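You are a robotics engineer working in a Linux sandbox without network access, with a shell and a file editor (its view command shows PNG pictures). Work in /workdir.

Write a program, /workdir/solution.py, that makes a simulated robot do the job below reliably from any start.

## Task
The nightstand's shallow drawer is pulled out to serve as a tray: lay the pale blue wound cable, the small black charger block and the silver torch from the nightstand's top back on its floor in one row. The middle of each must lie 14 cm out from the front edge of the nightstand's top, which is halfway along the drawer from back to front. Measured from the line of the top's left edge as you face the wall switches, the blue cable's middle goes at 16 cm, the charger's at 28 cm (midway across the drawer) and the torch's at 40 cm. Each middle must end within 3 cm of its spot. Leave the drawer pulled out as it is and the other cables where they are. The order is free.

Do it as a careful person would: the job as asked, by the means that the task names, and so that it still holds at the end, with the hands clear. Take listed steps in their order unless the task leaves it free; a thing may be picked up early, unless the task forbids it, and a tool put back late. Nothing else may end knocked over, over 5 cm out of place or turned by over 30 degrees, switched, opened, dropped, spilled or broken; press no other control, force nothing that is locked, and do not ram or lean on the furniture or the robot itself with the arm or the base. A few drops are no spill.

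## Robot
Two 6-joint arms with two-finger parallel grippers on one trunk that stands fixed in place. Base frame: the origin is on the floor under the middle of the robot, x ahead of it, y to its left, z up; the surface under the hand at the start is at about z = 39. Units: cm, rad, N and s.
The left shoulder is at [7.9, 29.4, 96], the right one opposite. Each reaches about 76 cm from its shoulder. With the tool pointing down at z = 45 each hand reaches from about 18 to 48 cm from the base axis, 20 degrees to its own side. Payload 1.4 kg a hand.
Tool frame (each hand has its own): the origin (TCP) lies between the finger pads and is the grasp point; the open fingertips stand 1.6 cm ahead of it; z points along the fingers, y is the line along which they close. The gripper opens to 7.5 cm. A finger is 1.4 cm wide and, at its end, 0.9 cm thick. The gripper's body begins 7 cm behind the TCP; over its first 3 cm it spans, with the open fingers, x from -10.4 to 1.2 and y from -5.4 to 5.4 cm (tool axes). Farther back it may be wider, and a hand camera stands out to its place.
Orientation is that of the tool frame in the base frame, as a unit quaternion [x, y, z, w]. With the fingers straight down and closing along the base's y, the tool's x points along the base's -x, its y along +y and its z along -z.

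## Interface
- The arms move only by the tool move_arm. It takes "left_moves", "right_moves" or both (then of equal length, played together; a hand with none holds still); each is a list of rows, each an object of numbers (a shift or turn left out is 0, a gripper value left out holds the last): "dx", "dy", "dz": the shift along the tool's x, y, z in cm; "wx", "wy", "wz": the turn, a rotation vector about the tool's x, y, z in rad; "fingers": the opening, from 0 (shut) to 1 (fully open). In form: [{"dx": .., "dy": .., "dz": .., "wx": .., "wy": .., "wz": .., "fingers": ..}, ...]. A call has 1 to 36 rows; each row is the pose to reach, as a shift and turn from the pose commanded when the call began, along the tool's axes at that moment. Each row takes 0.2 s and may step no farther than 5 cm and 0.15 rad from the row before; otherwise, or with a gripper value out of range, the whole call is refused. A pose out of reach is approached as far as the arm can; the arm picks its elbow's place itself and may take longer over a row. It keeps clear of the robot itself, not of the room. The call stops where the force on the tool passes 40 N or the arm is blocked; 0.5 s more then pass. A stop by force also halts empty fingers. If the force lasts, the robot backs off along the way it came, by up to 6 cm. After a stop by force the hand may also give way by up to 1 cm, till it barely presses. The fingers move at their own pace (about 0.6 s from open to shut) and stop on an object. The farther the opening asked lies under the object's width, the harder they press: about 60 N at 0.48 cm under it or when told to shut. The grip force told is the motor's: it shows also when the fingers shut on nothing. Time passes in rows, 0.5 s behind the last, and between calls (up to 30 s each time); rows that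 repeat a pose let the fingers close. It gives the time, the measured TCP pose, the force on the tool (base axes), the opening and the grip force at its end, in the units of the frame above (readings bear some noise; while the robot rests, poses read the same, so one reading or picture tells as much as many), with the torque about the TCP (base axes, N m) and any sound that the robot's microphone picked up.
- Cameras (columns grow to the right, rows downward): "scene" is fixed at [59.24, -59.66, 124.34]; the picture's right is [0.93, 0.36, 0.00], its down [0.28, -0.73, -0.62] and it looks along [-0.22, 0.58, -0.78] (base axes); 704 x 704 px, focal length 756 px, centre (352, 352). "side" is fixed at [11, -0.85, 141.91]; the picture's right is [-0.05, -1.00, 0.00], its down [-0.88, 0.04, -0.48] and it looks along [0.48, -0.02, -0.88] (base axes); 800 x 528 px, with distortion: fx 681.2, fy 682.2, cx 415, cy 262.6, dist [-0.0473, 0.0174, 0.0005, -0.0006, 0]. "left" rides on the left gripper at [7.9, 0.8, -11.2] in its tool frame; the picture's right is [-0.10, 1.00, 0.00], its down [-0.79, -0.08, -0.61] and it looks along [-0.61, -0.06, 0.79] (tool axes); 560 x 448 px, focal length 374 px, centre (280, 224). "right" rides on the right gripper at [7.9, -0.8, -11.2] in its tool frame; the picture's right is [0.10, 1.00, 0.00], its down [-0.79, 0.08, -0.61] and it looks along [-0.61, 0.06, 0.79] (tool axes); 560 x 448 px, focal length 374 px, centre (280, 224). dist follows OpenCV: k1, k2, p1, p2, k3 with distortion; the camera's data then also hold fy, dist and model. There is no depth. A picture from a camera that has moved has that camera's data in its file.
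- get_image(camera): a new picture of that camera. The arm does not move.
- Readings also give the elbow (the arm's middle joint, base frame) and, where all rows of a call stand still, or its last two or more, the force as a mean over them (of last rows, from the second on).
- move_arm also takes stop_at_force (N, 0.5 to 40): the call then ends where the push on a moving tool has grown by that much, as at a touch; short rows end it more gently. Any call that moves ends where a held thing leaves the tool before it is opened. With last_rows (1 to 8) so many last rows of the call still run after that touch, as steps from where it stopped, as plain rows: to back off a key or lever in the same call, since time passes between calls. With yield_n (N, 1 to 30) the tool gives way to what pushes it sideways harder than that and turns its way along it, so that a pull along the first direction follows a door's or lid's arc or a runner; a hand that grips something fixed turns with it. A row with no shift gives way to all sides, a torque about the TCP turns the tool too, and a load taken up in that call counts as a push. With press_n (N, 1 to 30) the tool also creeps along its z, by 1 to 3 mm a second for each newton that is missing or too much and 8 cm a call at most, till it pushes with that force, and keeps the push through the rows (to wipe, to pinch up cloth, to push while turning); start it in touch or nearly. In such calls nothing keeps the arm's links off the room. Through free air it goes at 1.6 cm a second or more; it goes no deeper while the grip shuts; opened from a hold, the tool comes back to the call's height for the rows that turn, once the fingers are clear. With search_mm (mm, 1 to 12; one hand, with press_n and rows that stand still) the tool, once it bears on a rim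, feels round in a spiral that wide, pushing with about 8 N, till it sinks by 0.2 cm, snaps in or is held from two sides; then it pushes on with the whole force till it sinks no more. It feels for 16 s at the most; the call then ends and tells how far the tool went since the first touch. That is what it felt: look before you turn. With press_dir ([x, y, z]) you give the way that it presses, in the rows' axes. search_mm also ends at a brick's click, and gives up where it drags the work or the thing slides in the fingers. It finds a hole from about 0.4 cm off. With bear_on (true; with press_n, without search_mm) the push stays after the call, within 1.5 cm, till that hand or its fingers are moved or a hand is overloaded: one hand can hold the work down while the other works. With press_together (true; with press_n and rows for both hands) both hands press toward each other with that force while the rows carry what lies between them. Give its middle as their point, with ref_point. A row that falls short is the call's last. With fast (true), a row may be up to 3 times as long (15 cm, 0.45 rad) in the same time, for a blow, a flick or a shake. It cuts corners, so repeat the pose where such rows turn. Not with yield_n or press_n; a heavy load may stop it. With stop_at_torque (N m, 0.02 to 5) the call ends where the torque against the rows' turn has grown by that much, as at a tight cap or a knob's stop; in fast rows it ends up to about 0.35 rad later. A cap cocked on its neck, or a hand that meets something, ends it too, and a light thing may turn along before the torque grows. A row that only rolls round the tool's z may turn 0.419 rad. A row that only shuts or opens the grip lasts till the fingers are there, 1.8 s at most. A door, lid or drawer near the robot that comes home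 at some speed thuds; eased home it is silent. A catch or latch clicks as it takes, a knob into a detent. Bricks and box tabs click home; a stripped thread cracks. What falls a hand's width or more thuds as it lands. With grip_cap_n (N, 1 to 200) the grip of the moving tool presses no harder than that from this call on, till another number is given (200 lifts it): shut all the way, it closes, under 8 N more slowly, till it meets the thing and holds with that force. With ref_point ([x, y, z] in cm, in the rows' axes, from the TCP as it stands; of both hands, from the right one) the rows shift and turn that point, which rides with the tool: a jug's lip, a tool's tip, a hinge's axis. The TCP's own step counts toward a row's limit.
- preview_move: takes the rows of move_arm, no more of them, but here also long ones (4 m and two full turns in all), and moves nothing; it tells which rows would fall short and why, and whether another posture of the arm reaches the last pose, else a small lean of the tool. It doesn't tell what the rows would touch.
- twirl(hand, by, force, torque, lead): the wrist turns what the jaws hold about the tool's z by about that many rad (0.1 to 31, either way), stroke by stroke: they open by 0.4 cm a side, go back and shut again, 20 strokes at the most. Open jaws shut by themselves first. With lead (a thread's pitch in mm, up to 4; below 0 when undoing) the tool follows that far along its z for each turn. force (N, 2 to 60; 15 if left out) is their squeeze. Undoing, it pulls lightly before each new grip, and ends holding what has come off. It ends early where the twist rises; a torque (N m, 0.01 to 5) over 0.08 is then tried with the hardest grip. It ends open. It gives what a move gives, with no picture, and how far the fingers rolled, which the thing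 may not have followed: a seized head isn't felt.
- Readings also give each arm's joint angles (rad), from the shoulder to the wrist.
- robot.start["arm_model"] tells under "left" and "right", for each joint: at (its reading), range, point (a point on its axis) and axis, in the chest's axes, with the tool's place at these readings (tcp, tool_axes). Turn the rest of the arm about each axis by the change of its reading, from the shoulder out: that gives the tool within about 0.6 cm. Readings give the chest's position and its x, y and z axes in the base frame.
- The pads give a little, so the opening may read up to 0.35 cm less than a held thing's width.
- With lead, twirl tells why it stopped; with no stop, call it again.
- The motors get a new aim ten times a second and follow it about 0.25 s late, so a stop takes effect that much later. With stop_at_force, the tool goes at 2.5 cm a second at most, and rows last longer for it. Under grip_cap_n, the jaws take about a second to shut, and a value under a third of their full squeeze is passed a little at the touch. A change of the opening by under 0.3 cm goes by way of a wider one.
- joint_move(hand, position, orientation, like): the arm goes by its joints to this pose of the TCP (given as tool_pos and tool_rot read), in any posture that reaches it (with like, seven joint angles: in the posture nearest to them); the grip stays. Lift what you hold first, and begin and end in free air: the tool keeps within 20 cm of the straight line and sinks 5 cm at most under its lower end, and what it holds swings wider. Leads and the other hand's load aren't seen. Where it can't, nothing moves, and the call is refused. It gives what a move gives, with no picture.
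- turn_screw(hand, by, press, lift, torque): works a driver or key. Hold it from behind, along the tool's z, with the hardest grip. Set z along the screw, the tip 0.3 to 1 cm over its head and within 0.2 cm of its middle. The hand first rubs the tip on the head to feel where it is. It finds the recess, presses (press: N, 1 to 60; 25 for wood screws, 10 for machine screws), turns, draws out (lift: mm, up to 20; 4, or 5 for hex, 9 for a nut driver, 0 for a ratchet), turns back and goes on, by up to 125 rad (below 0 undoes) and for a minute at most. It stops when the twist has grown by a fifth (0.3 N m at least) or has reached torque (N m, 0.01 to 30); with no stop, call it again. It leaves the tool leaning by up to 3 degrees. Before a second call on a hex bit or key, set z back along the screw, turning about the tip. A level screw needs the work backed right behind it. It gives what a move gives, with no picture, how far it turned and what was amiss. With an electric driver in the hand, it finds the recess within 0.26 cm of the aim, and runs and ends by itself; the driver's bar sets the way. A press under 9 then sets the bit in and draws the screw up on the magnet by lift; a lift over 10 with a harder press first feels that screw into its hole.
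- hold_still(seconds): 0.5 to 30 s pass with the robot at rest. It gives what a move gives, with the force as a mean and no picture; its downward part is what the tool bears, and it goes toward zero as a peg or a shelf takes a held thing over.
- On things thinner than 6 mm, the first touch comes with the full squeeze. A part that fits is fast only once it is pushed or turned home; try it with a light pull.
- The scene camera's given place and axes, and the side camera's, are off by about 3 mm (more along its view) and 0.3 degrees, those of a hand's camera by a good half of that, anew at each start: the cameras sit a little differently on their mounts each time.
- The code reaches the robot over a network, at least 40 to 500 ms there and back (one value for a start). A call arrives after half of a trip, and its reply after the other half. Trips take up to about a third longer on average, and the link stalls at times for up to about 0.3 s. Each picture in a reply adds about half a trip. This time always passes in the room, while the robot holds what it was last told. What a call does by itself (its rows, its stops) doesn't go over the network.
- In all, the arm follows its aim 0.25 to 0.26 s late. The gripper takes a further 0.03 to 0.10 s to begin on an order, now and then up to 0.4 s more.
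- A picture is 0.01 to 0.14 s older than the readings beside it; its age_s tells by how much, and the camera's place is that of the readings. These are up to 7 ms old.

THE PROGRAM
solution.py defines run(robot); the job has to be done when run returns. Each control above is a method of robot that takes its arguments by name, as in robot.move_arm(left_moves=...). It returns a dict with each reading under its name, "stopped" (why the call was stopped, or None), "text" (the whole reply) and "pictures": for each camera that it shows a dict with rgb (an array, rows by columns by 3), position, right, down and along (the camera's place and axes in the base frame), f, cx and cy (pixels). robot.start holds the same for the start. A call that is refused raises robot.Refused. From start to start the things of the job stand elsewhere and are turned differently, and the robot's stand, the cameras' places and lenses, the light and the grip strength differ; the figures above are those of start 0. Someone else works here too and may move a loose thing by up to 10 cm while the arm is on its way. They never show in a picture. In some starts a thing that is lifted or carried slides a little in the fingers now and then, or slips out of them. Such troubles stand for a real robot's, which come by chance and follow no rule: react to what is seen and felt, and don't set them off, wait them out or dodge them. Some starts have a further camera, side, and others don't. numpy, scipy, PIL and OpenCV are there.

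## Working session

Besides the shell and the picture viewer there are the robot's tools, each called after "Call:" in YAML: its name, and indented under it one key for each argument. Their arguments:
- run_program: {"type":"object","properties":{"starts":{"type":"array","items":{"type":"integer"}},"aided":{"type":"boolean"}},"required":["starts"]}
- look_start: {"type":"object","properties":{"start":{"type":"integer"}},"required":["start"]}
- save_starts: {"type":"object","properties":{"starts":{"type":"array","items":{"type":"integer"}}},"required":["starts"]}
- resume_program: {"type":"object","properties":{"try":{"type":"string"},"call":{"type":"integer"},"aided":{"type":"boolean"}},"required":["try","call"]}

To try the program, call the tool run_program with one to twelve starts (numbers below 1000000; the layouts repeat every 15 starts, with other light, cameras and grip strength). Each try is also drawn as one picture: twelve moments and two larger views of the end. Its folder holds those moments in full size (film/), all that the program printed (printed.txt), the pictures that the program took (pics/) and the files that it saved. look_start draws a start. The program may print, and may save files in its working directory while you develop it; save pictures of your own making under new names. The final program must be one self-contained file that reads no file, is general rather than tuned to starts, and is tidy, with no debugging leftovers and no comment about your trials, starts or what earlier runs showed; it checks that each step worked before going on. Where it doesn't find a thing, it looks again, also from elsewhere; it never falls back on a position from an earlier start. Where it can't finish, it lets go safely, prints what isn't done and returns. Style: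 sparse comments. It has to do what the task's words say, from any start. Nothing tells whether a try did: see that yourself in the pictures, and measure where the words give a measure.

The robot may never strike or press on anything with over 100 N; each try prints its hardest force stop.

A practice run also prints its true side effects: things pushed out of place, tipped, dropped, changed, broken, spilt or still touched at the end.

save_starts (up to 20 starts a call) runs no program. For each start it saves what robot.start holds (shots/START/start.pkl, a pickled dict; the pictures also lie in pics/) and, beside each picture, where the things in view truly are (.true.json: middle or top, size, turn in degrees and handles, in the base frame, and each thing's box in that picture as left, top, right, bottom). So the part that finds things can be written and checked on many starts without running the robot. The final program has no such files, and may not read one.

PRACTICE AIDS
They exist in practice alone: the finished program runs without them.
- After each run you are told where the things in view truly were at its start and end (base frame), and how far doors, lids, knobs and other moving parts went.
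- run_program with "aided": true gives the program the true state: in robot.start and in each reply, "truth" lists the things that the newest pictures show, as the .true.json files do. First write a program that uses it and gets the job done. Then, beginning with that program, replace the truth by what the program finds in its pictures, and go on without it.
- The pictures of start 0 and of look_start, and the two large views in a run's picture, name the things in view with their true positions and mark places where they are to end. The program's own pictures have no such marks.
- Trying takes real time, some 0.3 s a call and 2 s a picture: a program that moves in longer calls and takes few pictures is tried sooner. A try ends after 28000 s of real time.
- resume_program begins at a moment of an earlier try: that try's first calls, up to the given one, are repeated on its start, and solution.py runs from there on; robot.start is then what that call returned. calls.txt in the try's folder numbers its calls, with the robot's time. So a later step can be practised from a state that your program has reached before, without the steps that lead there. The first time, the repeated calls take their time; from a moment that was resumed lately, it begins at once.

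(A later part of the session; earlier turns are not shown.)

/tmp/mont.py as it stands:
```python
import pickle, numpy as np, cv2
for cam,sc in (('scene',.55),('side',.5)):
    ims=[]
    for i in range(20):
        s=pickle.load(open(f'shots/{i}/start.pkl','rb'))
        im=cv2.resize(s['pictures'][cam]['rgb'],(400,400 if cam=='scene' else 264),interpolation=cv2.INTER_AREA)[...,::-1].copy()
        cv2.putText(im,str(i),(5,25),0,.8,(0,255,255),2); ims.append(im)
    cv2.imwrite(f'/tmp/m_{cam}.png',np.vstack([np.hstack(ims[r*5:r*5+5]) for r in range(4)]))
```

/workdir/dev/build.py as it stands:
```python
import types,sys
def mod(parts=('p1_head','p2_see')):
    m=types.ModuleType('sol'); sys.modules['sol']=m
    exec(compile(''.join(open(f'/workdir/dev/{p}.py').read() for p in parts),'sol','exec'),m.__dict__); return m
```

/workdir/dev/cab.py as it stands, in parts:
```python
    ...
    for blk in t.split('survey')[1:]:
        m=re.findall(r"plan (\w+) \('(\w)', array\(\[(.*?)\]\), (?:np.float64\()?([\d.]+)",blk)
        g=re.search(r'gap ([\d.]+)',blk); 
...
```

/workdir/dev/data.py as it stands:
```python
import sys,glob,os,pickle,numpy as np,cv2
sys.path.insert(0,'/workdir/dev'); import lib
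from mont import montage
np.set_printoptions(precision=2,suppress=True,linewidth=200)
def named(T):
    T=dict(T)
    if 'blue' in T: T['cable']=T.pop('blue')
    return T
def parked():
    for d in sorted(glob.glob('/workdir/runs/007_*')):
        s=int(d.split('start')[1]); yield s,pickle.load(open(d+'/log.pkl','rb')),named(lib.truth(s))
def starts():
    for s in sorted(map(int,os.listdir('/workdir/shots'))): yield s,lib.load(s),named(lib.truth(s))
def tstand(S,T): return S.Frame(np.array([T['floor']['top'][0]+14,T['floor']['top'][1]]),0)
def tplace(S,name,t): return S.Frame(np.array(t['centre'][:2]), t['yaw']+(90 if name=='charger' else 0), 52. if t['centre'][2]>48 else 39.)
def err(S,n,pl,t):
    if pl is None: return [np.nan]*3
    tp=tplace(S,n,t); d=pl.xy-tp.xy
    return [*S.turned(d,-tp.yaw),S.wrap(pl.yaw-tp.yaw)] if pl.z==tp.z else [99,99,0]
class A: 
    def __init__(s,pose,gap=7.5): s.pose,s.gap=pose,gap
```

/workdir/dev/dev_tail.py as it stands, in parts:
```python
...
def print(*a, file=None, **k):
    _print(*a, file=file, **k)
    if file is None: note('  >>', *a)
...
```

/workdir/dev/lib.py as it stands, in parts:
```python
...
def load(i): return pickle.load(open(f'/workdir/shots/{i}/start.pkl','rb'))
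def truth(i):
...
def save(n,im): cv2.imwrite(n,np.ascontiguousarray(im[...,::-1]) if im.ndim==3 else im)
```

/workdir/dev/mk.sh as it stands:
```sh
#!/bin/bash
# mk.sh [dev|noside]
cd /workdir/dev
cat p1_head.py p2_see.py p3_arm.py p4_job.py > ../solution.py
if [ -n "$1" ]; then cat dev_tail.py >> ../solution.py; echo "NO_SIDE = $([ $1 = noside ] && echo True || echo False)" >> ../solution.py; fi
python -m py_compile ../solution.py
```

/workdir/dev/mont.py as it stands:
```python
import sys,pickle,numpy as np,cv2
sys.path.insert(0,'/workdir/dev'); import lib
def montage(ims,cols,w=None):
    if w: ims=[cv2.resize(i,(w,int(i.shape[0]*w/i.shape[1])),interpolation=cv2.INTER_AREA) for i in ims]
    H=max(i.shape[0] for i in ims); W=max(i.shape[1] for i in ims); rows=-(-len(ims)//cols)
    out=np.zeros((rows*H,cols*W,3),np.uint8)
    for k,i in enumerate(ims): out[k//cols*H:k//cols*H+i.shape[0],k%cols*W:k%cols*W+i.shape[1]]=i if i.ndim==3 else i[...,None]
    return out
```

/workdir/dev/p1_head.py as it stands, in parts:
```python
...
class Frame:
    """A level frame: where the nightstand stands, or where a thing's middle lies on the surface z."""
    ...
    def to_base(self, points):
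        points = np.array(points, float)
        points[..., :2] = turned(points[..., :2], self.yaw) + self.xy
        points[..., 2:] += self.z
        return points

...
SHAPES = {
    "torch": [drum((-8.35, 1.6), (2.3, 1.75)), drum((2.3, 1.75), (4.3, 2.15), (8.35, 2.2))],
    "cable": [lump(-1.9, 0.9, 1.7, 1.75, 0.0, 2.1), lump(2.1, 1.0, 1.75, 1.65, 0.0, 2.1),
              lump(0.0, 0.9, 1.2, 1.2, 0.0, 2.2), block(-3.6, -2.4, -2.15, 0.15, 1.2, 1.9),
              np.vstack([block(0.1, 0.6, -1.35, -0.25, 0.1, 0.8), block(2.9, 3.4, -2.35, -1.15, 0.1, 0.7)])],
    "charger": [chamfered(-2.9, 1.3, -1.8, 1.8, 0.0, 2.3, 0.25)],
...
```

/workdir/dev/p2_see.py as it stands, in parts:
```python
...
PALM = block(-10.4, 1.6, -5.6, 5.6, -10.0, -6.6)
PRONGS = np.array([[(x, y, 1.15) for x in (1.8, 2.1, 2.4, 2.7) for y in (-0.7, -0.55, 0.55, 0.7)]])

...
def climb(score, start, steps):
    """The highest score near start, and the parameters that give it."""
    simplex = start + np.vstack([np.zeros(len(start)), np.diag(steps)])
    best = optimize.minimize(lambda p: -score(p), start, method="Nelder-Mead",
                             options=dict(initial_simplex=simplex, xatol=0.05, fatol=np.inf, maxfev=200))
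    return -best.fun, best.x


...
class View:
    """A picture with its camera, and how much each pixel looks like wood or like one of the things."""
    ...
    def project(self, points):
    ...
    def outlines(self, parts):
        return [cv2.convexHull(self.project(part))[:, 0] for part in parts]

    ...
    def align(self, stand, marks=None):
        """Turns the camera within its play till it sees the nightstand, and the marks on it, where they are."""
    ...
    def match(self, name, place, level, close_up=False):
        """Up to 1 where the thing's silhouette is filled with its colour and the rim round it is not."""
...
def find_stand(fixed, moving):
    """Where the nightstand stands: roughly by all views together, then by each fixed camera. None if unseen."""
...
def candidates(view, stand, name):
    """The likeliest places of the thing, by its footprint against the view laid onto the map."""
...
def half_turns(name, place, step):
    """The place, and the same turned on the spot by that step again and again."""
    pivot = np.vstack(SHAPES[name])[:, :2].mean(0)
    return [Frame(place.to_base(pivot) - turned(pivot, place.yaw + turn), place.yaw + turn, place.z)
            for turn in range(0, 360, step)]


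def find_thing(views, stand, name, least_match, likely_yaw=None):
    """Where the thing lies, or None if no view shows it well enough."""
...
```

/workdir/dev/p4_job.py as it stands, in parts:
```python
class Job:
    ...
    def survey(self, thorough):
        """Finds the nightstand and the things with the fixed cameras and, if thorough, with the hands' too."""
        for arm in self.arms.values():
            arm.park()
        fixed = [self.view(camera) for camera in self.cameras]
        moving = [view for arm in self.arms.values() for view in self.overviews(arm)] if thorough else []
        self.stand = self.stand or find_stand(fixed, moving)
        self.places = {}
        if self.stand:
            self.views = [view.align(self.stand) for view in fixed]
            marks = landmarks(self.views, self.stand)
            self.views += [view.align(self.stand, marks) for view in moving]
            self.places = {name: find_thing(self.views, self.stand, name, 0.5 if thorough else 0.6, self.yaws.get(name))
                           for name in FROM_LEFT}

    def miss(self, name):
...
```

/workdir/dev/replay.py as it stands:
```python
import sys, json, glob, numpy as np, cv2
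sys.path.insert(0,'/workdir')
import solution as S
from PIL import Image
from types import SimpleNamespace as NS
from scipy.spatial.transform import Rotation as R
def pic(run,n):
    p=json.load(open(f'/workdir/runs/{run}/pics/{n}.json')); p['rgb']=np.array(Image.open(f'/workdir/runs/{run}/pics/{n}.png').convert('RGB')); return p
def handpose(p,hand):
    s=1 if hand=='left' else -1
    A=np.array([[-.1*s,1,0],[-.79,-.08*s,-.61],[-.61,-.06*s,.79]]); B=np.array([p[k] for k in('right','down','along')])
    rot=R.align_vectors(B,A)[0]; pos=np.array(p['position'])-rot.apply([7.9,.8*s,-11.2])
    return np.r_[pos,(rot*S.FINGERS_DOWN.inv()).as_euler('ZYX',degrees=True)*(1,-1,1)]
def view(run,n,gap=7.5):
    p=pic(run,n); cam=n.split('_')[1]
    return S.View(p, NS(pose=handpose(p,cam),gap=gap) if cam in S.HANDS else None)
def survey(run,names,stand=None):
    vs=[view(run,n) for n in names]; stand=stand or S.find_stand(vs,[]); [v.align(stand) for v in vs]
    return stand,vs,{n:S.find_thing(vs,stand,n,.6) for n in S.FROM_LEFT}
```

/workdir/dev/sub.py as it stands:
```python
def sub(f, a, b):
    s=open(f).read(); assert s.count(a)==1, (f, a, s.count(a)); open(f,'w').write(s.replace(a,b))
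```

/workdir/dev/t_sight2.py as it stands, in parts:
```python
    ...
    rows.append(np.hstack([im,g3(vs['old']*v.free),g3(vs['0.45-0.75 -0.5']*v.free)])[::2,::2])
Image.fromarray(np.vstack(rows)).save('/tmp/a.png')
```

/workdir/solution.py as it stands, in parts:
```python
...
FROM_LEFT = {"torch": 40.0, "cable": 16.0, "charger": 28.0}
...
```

View /workdir/runs/036_start50020/film.png

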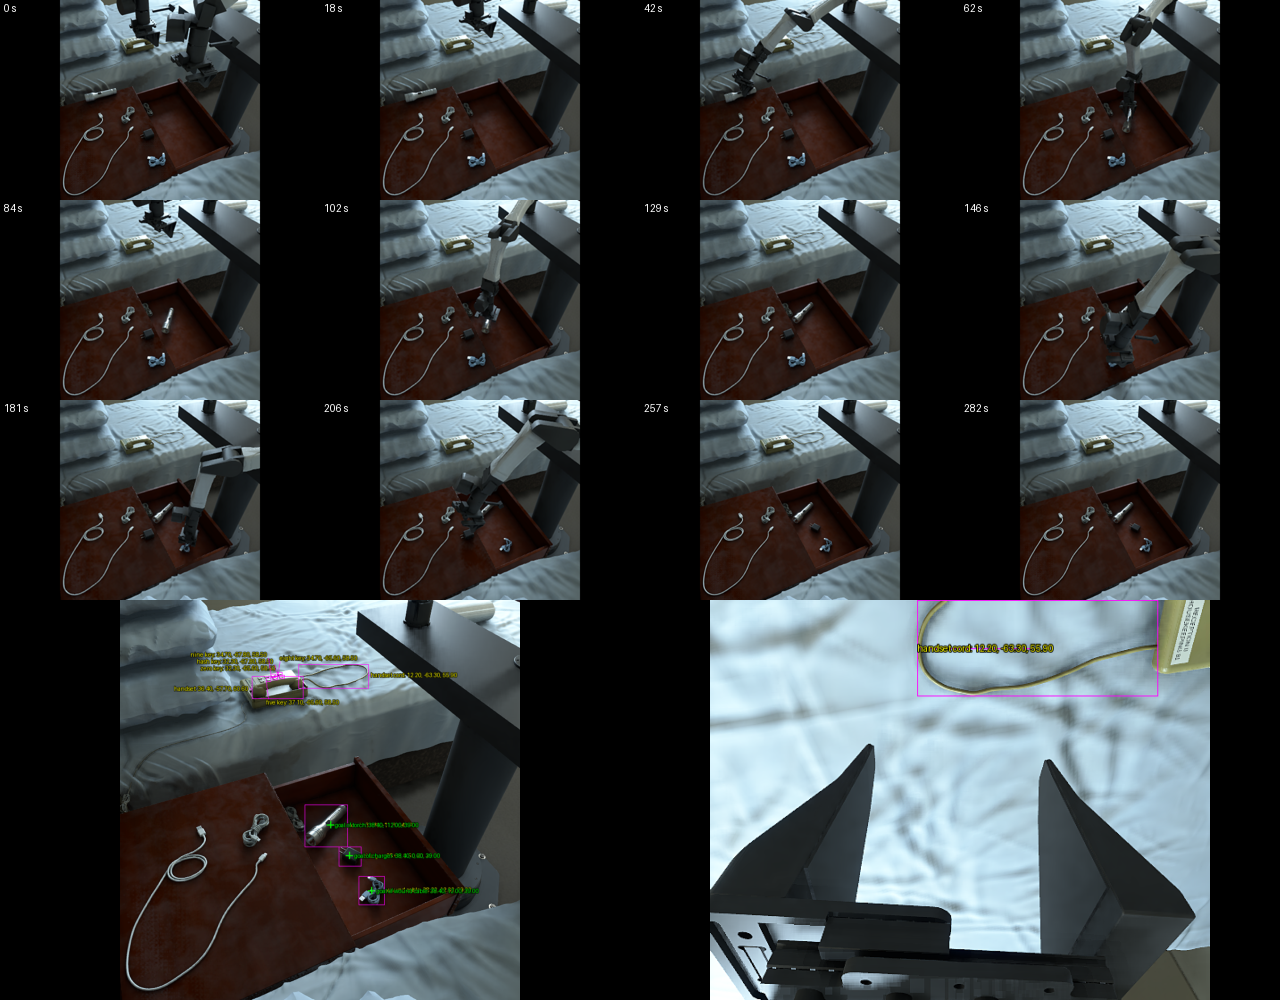

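Call:
run_program:
  starts: [50020,50015,50017]
  aided: true

```text
start 50020: the program ran to its end; ended at 286 s after 197 calls; force stops 0; side effects: none; picture: runs/041_start50020/film.png
truly, at the start (base frame, cm): charger middle [56.7, 7.0, 53.1], turned -90.0 degrees; nightstand drawer top [38.0, 0.0, 39.0], turned -90.0 degrees; torch middle [69.7, -26.1, 54.2], turned 0.0 degrees; wound cable middle [57.4, 19.6, 52.9], turned -10.0 degrees; wound cable middle [60.4, -7.1, 53.4], turned -139.0 degrees; small plug middle [61.8, 0.3, 52.3], turned 123.0 degrees; wound cable middle [46.8, -17.9, 40.1], turned -90.0 degrees; handset middle [36.4, -57.7, 60.6], turned -90.0 degrees; nightstand drawer middle [40.0, 0.0, 41.9], slid to 30.0 (shut 0.0, open 30.0); wide plug middle [73.3, -13.2, 52.4], turned -171.0 degrees
truly, at the end (base frame, cm): charger middle [38.7, 0.4, 40.1], turned -147.0 degrees; nightstand drawer top [38.4, 0.0, 39.0], turned -90.0 degrees; torch middle [39.7, -11.2, 41.2], turned 28.0 degrees; wound cable middle [38.2, 12.4, 39.9], turned 28.0 degrees; handset cord middle [12.2, -63.3, 55.9]; star key middle [32.3, -63.4, 58.5], slid to -0.0 (shut 0.0, open 0.2); zero key middle [32.3, -65.6, 58.5], slid to -0.0 (shut 0.0, open 0.2); hash key middle [32.3, -67.8, 58.5], slid to -0.0 (shut 0.0, open 0.2); seven key middle [34.7, -63.4, 58.5], slid to -0.0 (shut 0.0, open 0.2); eight key middle [34.7, -65.6, 58.5], slid to -0.0 (shut 0.0, open 0.2); nine key middle [34.7, -67.8, 58.5], slid to -0.0 (shut 0.0, open 0.2); handset middle [36.4, -57.7, 60.6], turned -90.0 degrees; four key middle [37.1, -63.4, 58.5], slid to -0.0 (shut 0.0, open 0.2); five key middle [37.1, -65.6, 58.5], slid to -0.0 (shut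 0.0, open 0.2); six key middle [37.1, -67.8, 58.5], slid to -0.0 (shut 0.0, open 0.2)
truly, parts that move: nightstand drawer slides from 0 (shut) to 300 (open) mm: 300 at the start, 296.2 to 300 on the way, 296.3 at the end; star key slides from 0 (shut) to 2 (open) mm: -0 at the start, -0 to -0 on the way, -0 at the end; zero key slides from 0 (shut) to 2 (open) mm: -0 at the start, -0 to -0 on the way, -0 at the end; hash key slides from 0 (shut) to 2 (open) mm: -0 at the start, -0 to -0 on the way, -0 at the end; seven key slides from 0 (shut) to 2 (open) mm: -0 at the start, -0 to -0 on the way, -0 at the end; eight key slides from 0 (shut) to 2 (open) mm: -0 at the start, -0 to -0 on the way, -0 at the end; nine key slides from 0 (shut) to 2 (open) mm: -0 at the start, -0 to -0 on the way, -0 at the end; four key slides from 0 (shut) to 2 (open) mm: -0 at the start, -0 to -0 on the way, -0 at the end
Done: the torch lies 1.9 cm from its spot.
Done: the cable lies 0.3 cm from its spot.
Done: the charger lies 0.7 cm from its spot.

start 50015: the program ran to its end; ended at 259 s after 175 calls; force stops 0; side effects: none; picture: runs/041_start50015/film.png
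truly, at the start (base frame, cm): charger middle [51.7, 12.0, 53.1], turned -90.0 degrees; nightstand drawer top [33.0, 5.0, 39.0], turned -90.0 degrees; torch middle [65.4, -19.4, 54.2], turned 0.0 degrees; wound cable middle [53.7, 20.5, 52.9], turned -78.0 degrees; small plug middle [56.8, 5.4, 52.3], turned 123.0 degrees; wound cable middle [55.4, -2.1, 53.4], turned -139.0 degrees; nightstand drawer middle [35.0, 5.0, 41.9], slid to 30.0 (shut 0.0, open 30.0); wide plug middle [68.3, -8.2, 52.4], turned -171.0 degrees; wound cable middle [41.8, -12.9, 40.1], turned -90.0 degrees
truly, at the end (base frame, cm): charger middle [32.8, 6.1, 40.1], turned -128.0 degrees; nightstand drawer top [33.0, 5.0, 39.0], turned -90.0 degrees; torch middle [33.8, -6.8, 41.2], turned 29.0 degrees; wound cable middle [33.6, 17.0, 39.9], turned -64.0 degrees; handset cord middle [7.2, -58.3, 55.9]; hash key middle [27.3, -62.8, 58.5], slid to -0.0 (shut 0.0, open 0.2); zero key middle [27.3, -60.6, 58.5], slid to -0.0 (shut 0.0, open 0.2); star key middle [27.3, -58.4, 58.5], slid to -0.0 (shut 0.0, open 0.2); nine key middle [29.7, -62.8, 58.5], slid to -0.0 (shut 0.0, open 0.2); eight key middle [29.7, -60.6, 58.5], slid to -0.0 (shut 0.0, open 0.2); seven key middle [29.7, -58.4, 58.5], slid to -0.0 (shut 0.0, open 0.2); handset middle [31.4, -52.7, 60.6], turned -90.0 degrees; six key middle [32.1, -62.8, 58.5], slid to -0.0 (shut 0.0, open 0.2); five key middle [32.1, -60.6, 58.5], slid to -0.0 (shut 0.0, open 0.2); four key middle [32.1, -58.4, 58.5], slid to -0.0 (shut 0.0, open 0.2); telephone middle [31.5, -57.5, 57.1], turned -90.0 degrees
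truly, parts that move: nightstand drawer slides from 0 (shut) to 300 (open) mm: 300 at the start, 299.6 to 300 on the way, 299.6 at the end; hash key slides from 0 (shut) to 2 (open) mm: -0 at the start, -0 to -0 on the way, -0 at the end; zero key slides from 0 (shut) to 2 (open) mm: -0 at the start, -0 to -0 on the way, -0 at the end; star key slides from 0 (shut) to 2 (open) mm: -0 at the start, -0 to -0 on the way, -0 at the end; nine key slides from 0 (shut) to 2 (open) mm: -0 at the start, -0 to -0 on the way, -0 at the end; eight key slides from 0 (shut) to 2 (open) mm: -0 at the start, -0 to -0 on the way, -0 at the end; seven key slides from 0 (shut) to 2 (open) mm: -0 at the start, -0 to -0 on the way, -0 at the end; six key slides from 0 (shut) to 2 (open) mm: -0 at the start, -0 to -0 on the way, -0 at the end
Done: the torch lies 0.9 cm from its spot.
Done: the cable lies 0.7 cm from its spot.
Done: the charger lies 1.5 cm from its spot.

start 50017: the program ran to its end; ended at 282 s after 174 calls; force stops 0; side effects: none; picture: runs/041_start50017/film.png
truly, at the start (base frame, cm): charger middle [56.7, 7.0, 53.1], turned -90.0 degrees; nightstand drawer top [38.0, 0.1, 39.0], turned -90.0 degrees; torch middle [66.8, -22.0, 54.2], turned 0.0 degrees; wound cable middle [58.0, 15.2, 52.9], turned 128.0 degrees; wound cable middle [60.4, -7.1, 53.4], turned -139.0 degrees; small plug middle [61.8, 0.4, 52.3], turned 123.0 degrees; wound cable middle [46.8, -17.9, 40.1], turned -90.0 degrees; nightstand drawer middle [40.0, 0.1, 41.9], slid to 30.0 (shut 0.0, open 30.0); wide plug middle [73.3, -13.2, 52.4], turned -171.0 degrees; nightstand drawer ring middle [20.8, 0.1, 43.5], turned to 0.0 degrees (shut 0.0, open 100.0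)
truly, at the end (base frame, cm): charger middle [37.8, 0.4, 40.1], turned -143.0 degrees; nightstand drawer top [38.0, 0.1, 39.0], turned -90.0 degrees; torch middle [38.4, -11.8, 41.2], turned 28.0 degrees; wound cable middle [38.0, 12.5, 39.9], turned -128.0 degrees; handset cord middle [12.2, -63.3, 55.9]; star key middle [32.3, -63.4, 58.5], slid to -0.0 (shut 0.0, open 0.2); zero key middle [32.3, -65.6, 58.5], slid to -0.0 (shut 0.0, open 0.2); hash key middle [32.3, -67.8, 58.5], slid to -0.0 (shut 0.0, open 0.2); seven key middle [34.7, -63.4, 58.5], slid to -0.0 (shut 0.0, open 0.2); eight key middle [34.7, -65.6, 58.5], slid to -0.0 (shut 0.0, open 0.2); handset middle [36.4, -57.7, 60.6], turned -90.0 degrees; nine key middle [34.7, -67.8, 58.5], slid to -0.0 (shut 0.0, open 0.2); four key middle [37.1, -63.4, 58.5], slid to -0.0 (shut 0.0, open 0.2)
truly, parts that move: nightstand drawer slides from 0 (shut) to 300 (open) mm: 300 at the start, 299.9 to 300 on the way, 299.9 at the end; nightstand drawer ring turns from 0 (shut) to 100 (open) degrees: 0 at the start, 0 to 0 on the way, 0 at the end; star key slides from 0 (shut) to 2 (open) mm: -0 at the start, -0 to -0 on the way, -0 at the end; zero key slides from 0 (shut) to 2 (open) mm: -0 at the start, -0 to -0 on the way, -0 at the end; hash key slides from 0 (shut) to 2 (open) mm: -0 at the start, -0 to -0 on the way, -0 at the end; seven key slides from 0 (shut) to 2 (open) mm: -0 at the start, -0 to -0 on the way, -0 at the end; eight key slides from 0 (shut) to 2 (open) mm: -0 at the start, -0 to -0 on the way, -0 at the end; nine key slides from 0 (shut) to 2 (open) mm: -0 at the start, -0 to -0 on the way, -0 at the end
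Done: the torch lies 0.6 cm from its spot.
Done: the cable lies 0.4 cm from its spot.
Done: the charger lies 0.6 cm from its spot.
```

```bash
cd /workdir/dev; cut -c1-190 ../runs/041_start50020/trace.txt | sed 's/array//g; s/np.float64//g; s/  */ /g' | grep -v carry
```

```text
#2 survey torch [ 69.8 -25.8]1 minf e0.3/1 cable [57.7 19.7]-13 minf e0.3/-3 charg [57.1 7.3]2 minf e0.5/2 D [38.0, 0.0, 39.0]
 plan torch ('r', ([ 66.5, -25.8, 54.2, 0.6, 44. , 7. ]), 6.6, ([36.9, -6.1, 41.2, 50.6]), 16)
 #3 sight (([ 2.1, -0.4]), 1, (0.1)) vs truth (([ 2.2, -0.1]), 2)
 #4 sight (([-0.5, 0. ]), 1, (0.3)) vs truth (([ 1.7, -0. ]), 2)
 touch -1.01 [ 0.1 0. -0.8 -0.2 1. 0.6]
 gap 2.88 [ 0.8 0.1 1. -0.2 1. 0.4]
 touch -0.24 [-0. -0. -0.2 -0.6 -1.8 -0.1]
 gap 6.61 [-0.5 -0.3 -0.6 -0.3 -0.6 0.3]
#6 survey torch [39.3 -5.2]51 m6.5 e0.2/1 cable [57.6 19.6]-12 minf e0.2/-2 charg [57. 7.2]2 minf e0.4/2 D [38.4, 0.0, 39.0]
 plan torch ('r', ([37.5, -7.4, 40.9, 50.8, 8. , 0. ]), 6.6, ([ 36.4, -13.1, 40.9, 30.8]), 6)
 #7 sight (([1.2, 0.7]), 4, (-0.1)) vs truth (([1.3, 0.5]), 5)
 #8 sight (([0.1, 0.2]), 0, (-0.0)) vs truth (([1.4, 0.7]), 5)
 touch 0.01 [ 0.1 0.1 0.1 0.1 0.8 -0.4]
 gap 2.91 [-0. -0.1 0.3 0.2 -0.4 0. ]
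 touch -0.05 [ 0.3 0.2 -0.1 0.3 -0. -0.1]
 gap 6.61 [-0.8 -0.4 -0.6 0. -0.8 0.2]
#10 survey torch [ 39.9 -11.1]28 m1.7 e0.2/0 cable [57.5 19.7]-10 minf e0.2/0 charg [57. 7.3]2 minf e0.4/2 D [38.4, 0.0, 39.0]
 plan cable ('l', ([56.3, 20.3, 54.3, -9.6, 20. , 4. ]), 7.4, ([37. , 11.8, 41.3, 40.4]), 2)
 plan charger ('l', ([55.3, 7.2, 54. , 1.8, 28. , 0. ]), 6.8, ([ 37.4, 1.8, 41. , -58.2]), 3)
 #11 sight (([-1.1, 0.4]), 0, (0.2)) vs truth (([-1. , 0.5]), 1)
 #12 sight (([0.4, 0. ]), 0, (-0.4)) vs truth (([-0.5, 0.5]), 1)
 touch -0.8 [ 0.1 0. -0.8 -0.1 0.5 -0.4]
 gap 2.92 [ 0.4 -0.1 0.6 0.1 0.5 -0.1]
 touch -0.14 [-0.4 0.2 -0.1 -0.1 -0.1 -0.1]
 gap 7.38 [-0.6 0.3 -0.4 -0.2 -0.2 0.6]
#14 survey torch [ 39.7 -11.2]28 m1.5 e0.0/-0 cable None charg [56.7 7.3]5 minf e0.3/5 D [38.4, 0.0, 39.0]
 plan charger ('l', ([55.1, 7.2, 54. , 4.8, 28. , 0. ]), 6.8, ([ 37.3, 1.8, 41. , -55.2]), 3)
 #15 sight (([0.1, 0.1]), -5, (-0.8)) vs truth (([0.1, 0.4]), 0)
 #16 sight (([ 0.4, -0.1]), -2, (-0.9)) vs truth (([0.5, 0.3]), -2)
 touch -0.68 [ 0.1 -0. -0.6 0.1 0.1 -0.2]
 gap 3.49 [ 0.1 -0. 0.2 -0.1 0.1 0.3]
 touch -0.61 [ 0. -0.2 -0.5 0.4 0.7 0.2]
 gap 6.81 [-0.4 0.4 -0.5 0.3 -0.6 -0.2]
#18 survey torch [ 39.8 -11. ]28 m1.7 e0.2/-0 cable None charg [38.7 0.6]-69 m0.5 e0.2/-12 D [38.4, 0.0, 39.0]
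#24 surveyT torch [ 40. -10.9]29 m1.9 e0.4/1 cable [38.4 12.7]27 m0.3 e0.4/-1 charg [38.9 0.8]-58 m0.7 e0.4/-1 D [38.4, 0.0, 39.0]
 >> Done: the torch lies 1.9 cm from its spot.
 >> Done: the cable lies 0.3 cm from its spot.
 >> Done: the charger lies 0.7 cm from its spot.
```

```bash
cd /workdir/dev; python - <<'EOF'
from replay import *
import pickle
L=pickle.load(open('/workdir/runs/041_start50020/log.pkl','rb'))
vs=[S.View(e['pic']) for e in L[:2]]; stand=S.find_stand(vs,[])
vs=[S.View(e['pic']).align(stand) for e in L[16:18]]
p=S.find_thing(vs,stand,'cable',0.0); print(p,[v.match('cable',p,p.z) for v in vs])
rows=[]
for v,e in zip(vs,L[16:18]):
    c=v.project(p.to_base([0,0,1])).astype(int); w=np.s_[c[1]-50:c[1]+50,c[0]-50:c[0]+50]
    im=cv2.resize(e['pic']['rgb'][w],None,fx=4,fy=4); lk=cv2.resize(np.repeat((v.looks['cable'][w]*255).astype(np.uint8)[...,None],3,2),None,fx=4,fy=4)
    for o in v.outlines([p.to_base(q) for q in S.SHAPES['cable']]): cv2.polylines(lk,[((o-c+50.5)*4).astype(np.int32)],True,(0,255,0),1)
    rows+=[im,lk]
Image.fromarray(np.hstack(rows)).save('/tmp/a.png')
EOF
```

```text
Frame(xy=array([38.4, 12.4]), yaw=np.float64(26.6693532601152), z=39.0) [np.float32(0.5043546), np.float32(0.57410926)]
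```

View /tmp/a.png

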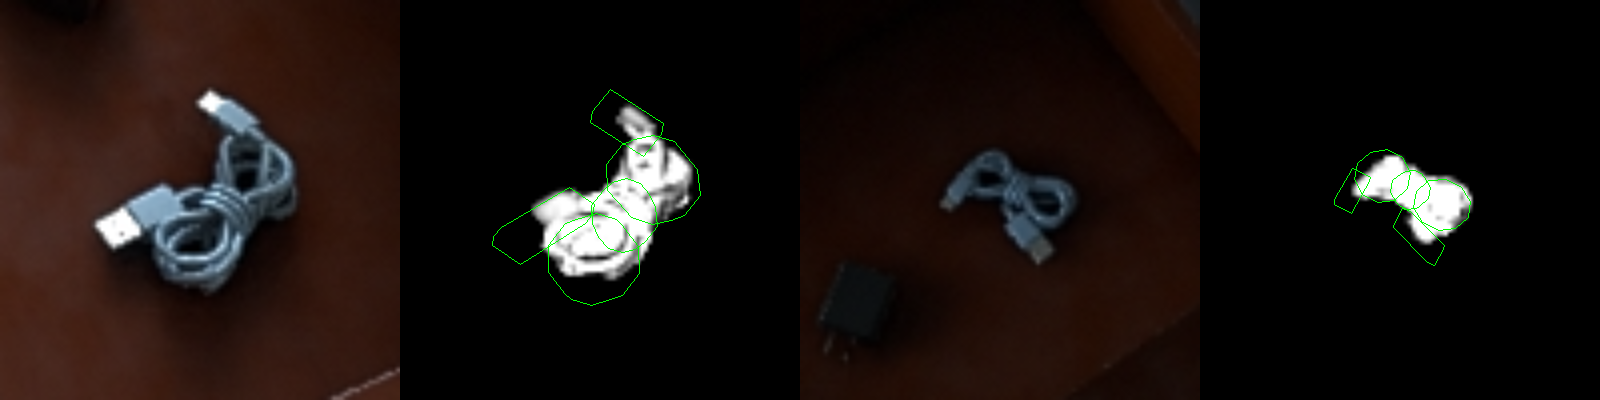

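```bash
cd /workdir/dev; cat > t_margin.py <<'EOF'
from data import *
import build,time,os; S=build.mod(); R={}
from multiprocessing import Pool
def one(s):
    St,T=lib.load(s),named(lib.truth(s)); V=[S.View(St['pictures'][c]) for c in ('scene','side')]
    st=S.find_stand(V,[]); out=[]
    for v in V: v.align(st)
    for n in S.SHAPES:
        if n not in T: continue
        res=[]
        for g in [g for v in V for g in S.candidates(v,st,n)]:
            for start in S.half_turns(n,g,90 if n=='charger' else 180):
                sc,p=S.climb(lambda p: sum(v.match(n,S.Frame(p[:2],10*p[2],start.z),start.z) for v in V),np.r_[start.xy,start.yaw/10],[.6,.6,1.])
                res.append((sc,max(v.match(n,S.Frame(p[:2],10*p[2],start.z),start.z) for v in V),np.linalg.norm(p[:2]-T[n]['centre'][:2])))
        near=[r for r in res if r[2]<3]; far=[r for r in res if r[2]>5]
        out.append((s,n,max(near)[1] if near else 0,max(r[1] for r in far) if far else 0))
    return out
starts=list(range(1000,1020))+list(range(2000,2040))+list(range(731000,731020))
with Pool(2) as p:
    for out in p.imap(one,starts):
        for s,n,a,b in out: R.setdefault(n,[]).append((a,b))
np.set_printoptions(precision=2,suppress=True)
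for k,a in R.items():
    a=np.array(a); print(k,len(a),'true',np.percentile(a[:,0],[0,2,5,10,25,50]),'false',np.percentile(a[:,1],[50,90,95,98,100]))
EOF
time python t_margin.py
```

```text
torch 80 true [0.76 0.77 0.78 0.81 0.84 0.87] false [0.41 0.59 0.62 0.67 0.73]
cable 80 true [0.49 0.68 0.69 0.71 0.72 0.74] false [0. 0. 0. 0. 0.]
charger 80 true [0.74 0.76 0.77 0.8  0.84 0.87] false [0.56 0.74 0.76 0.77 0.93]
real	3m57.596s
user	7m41.919s
sys	0m1.928s
```

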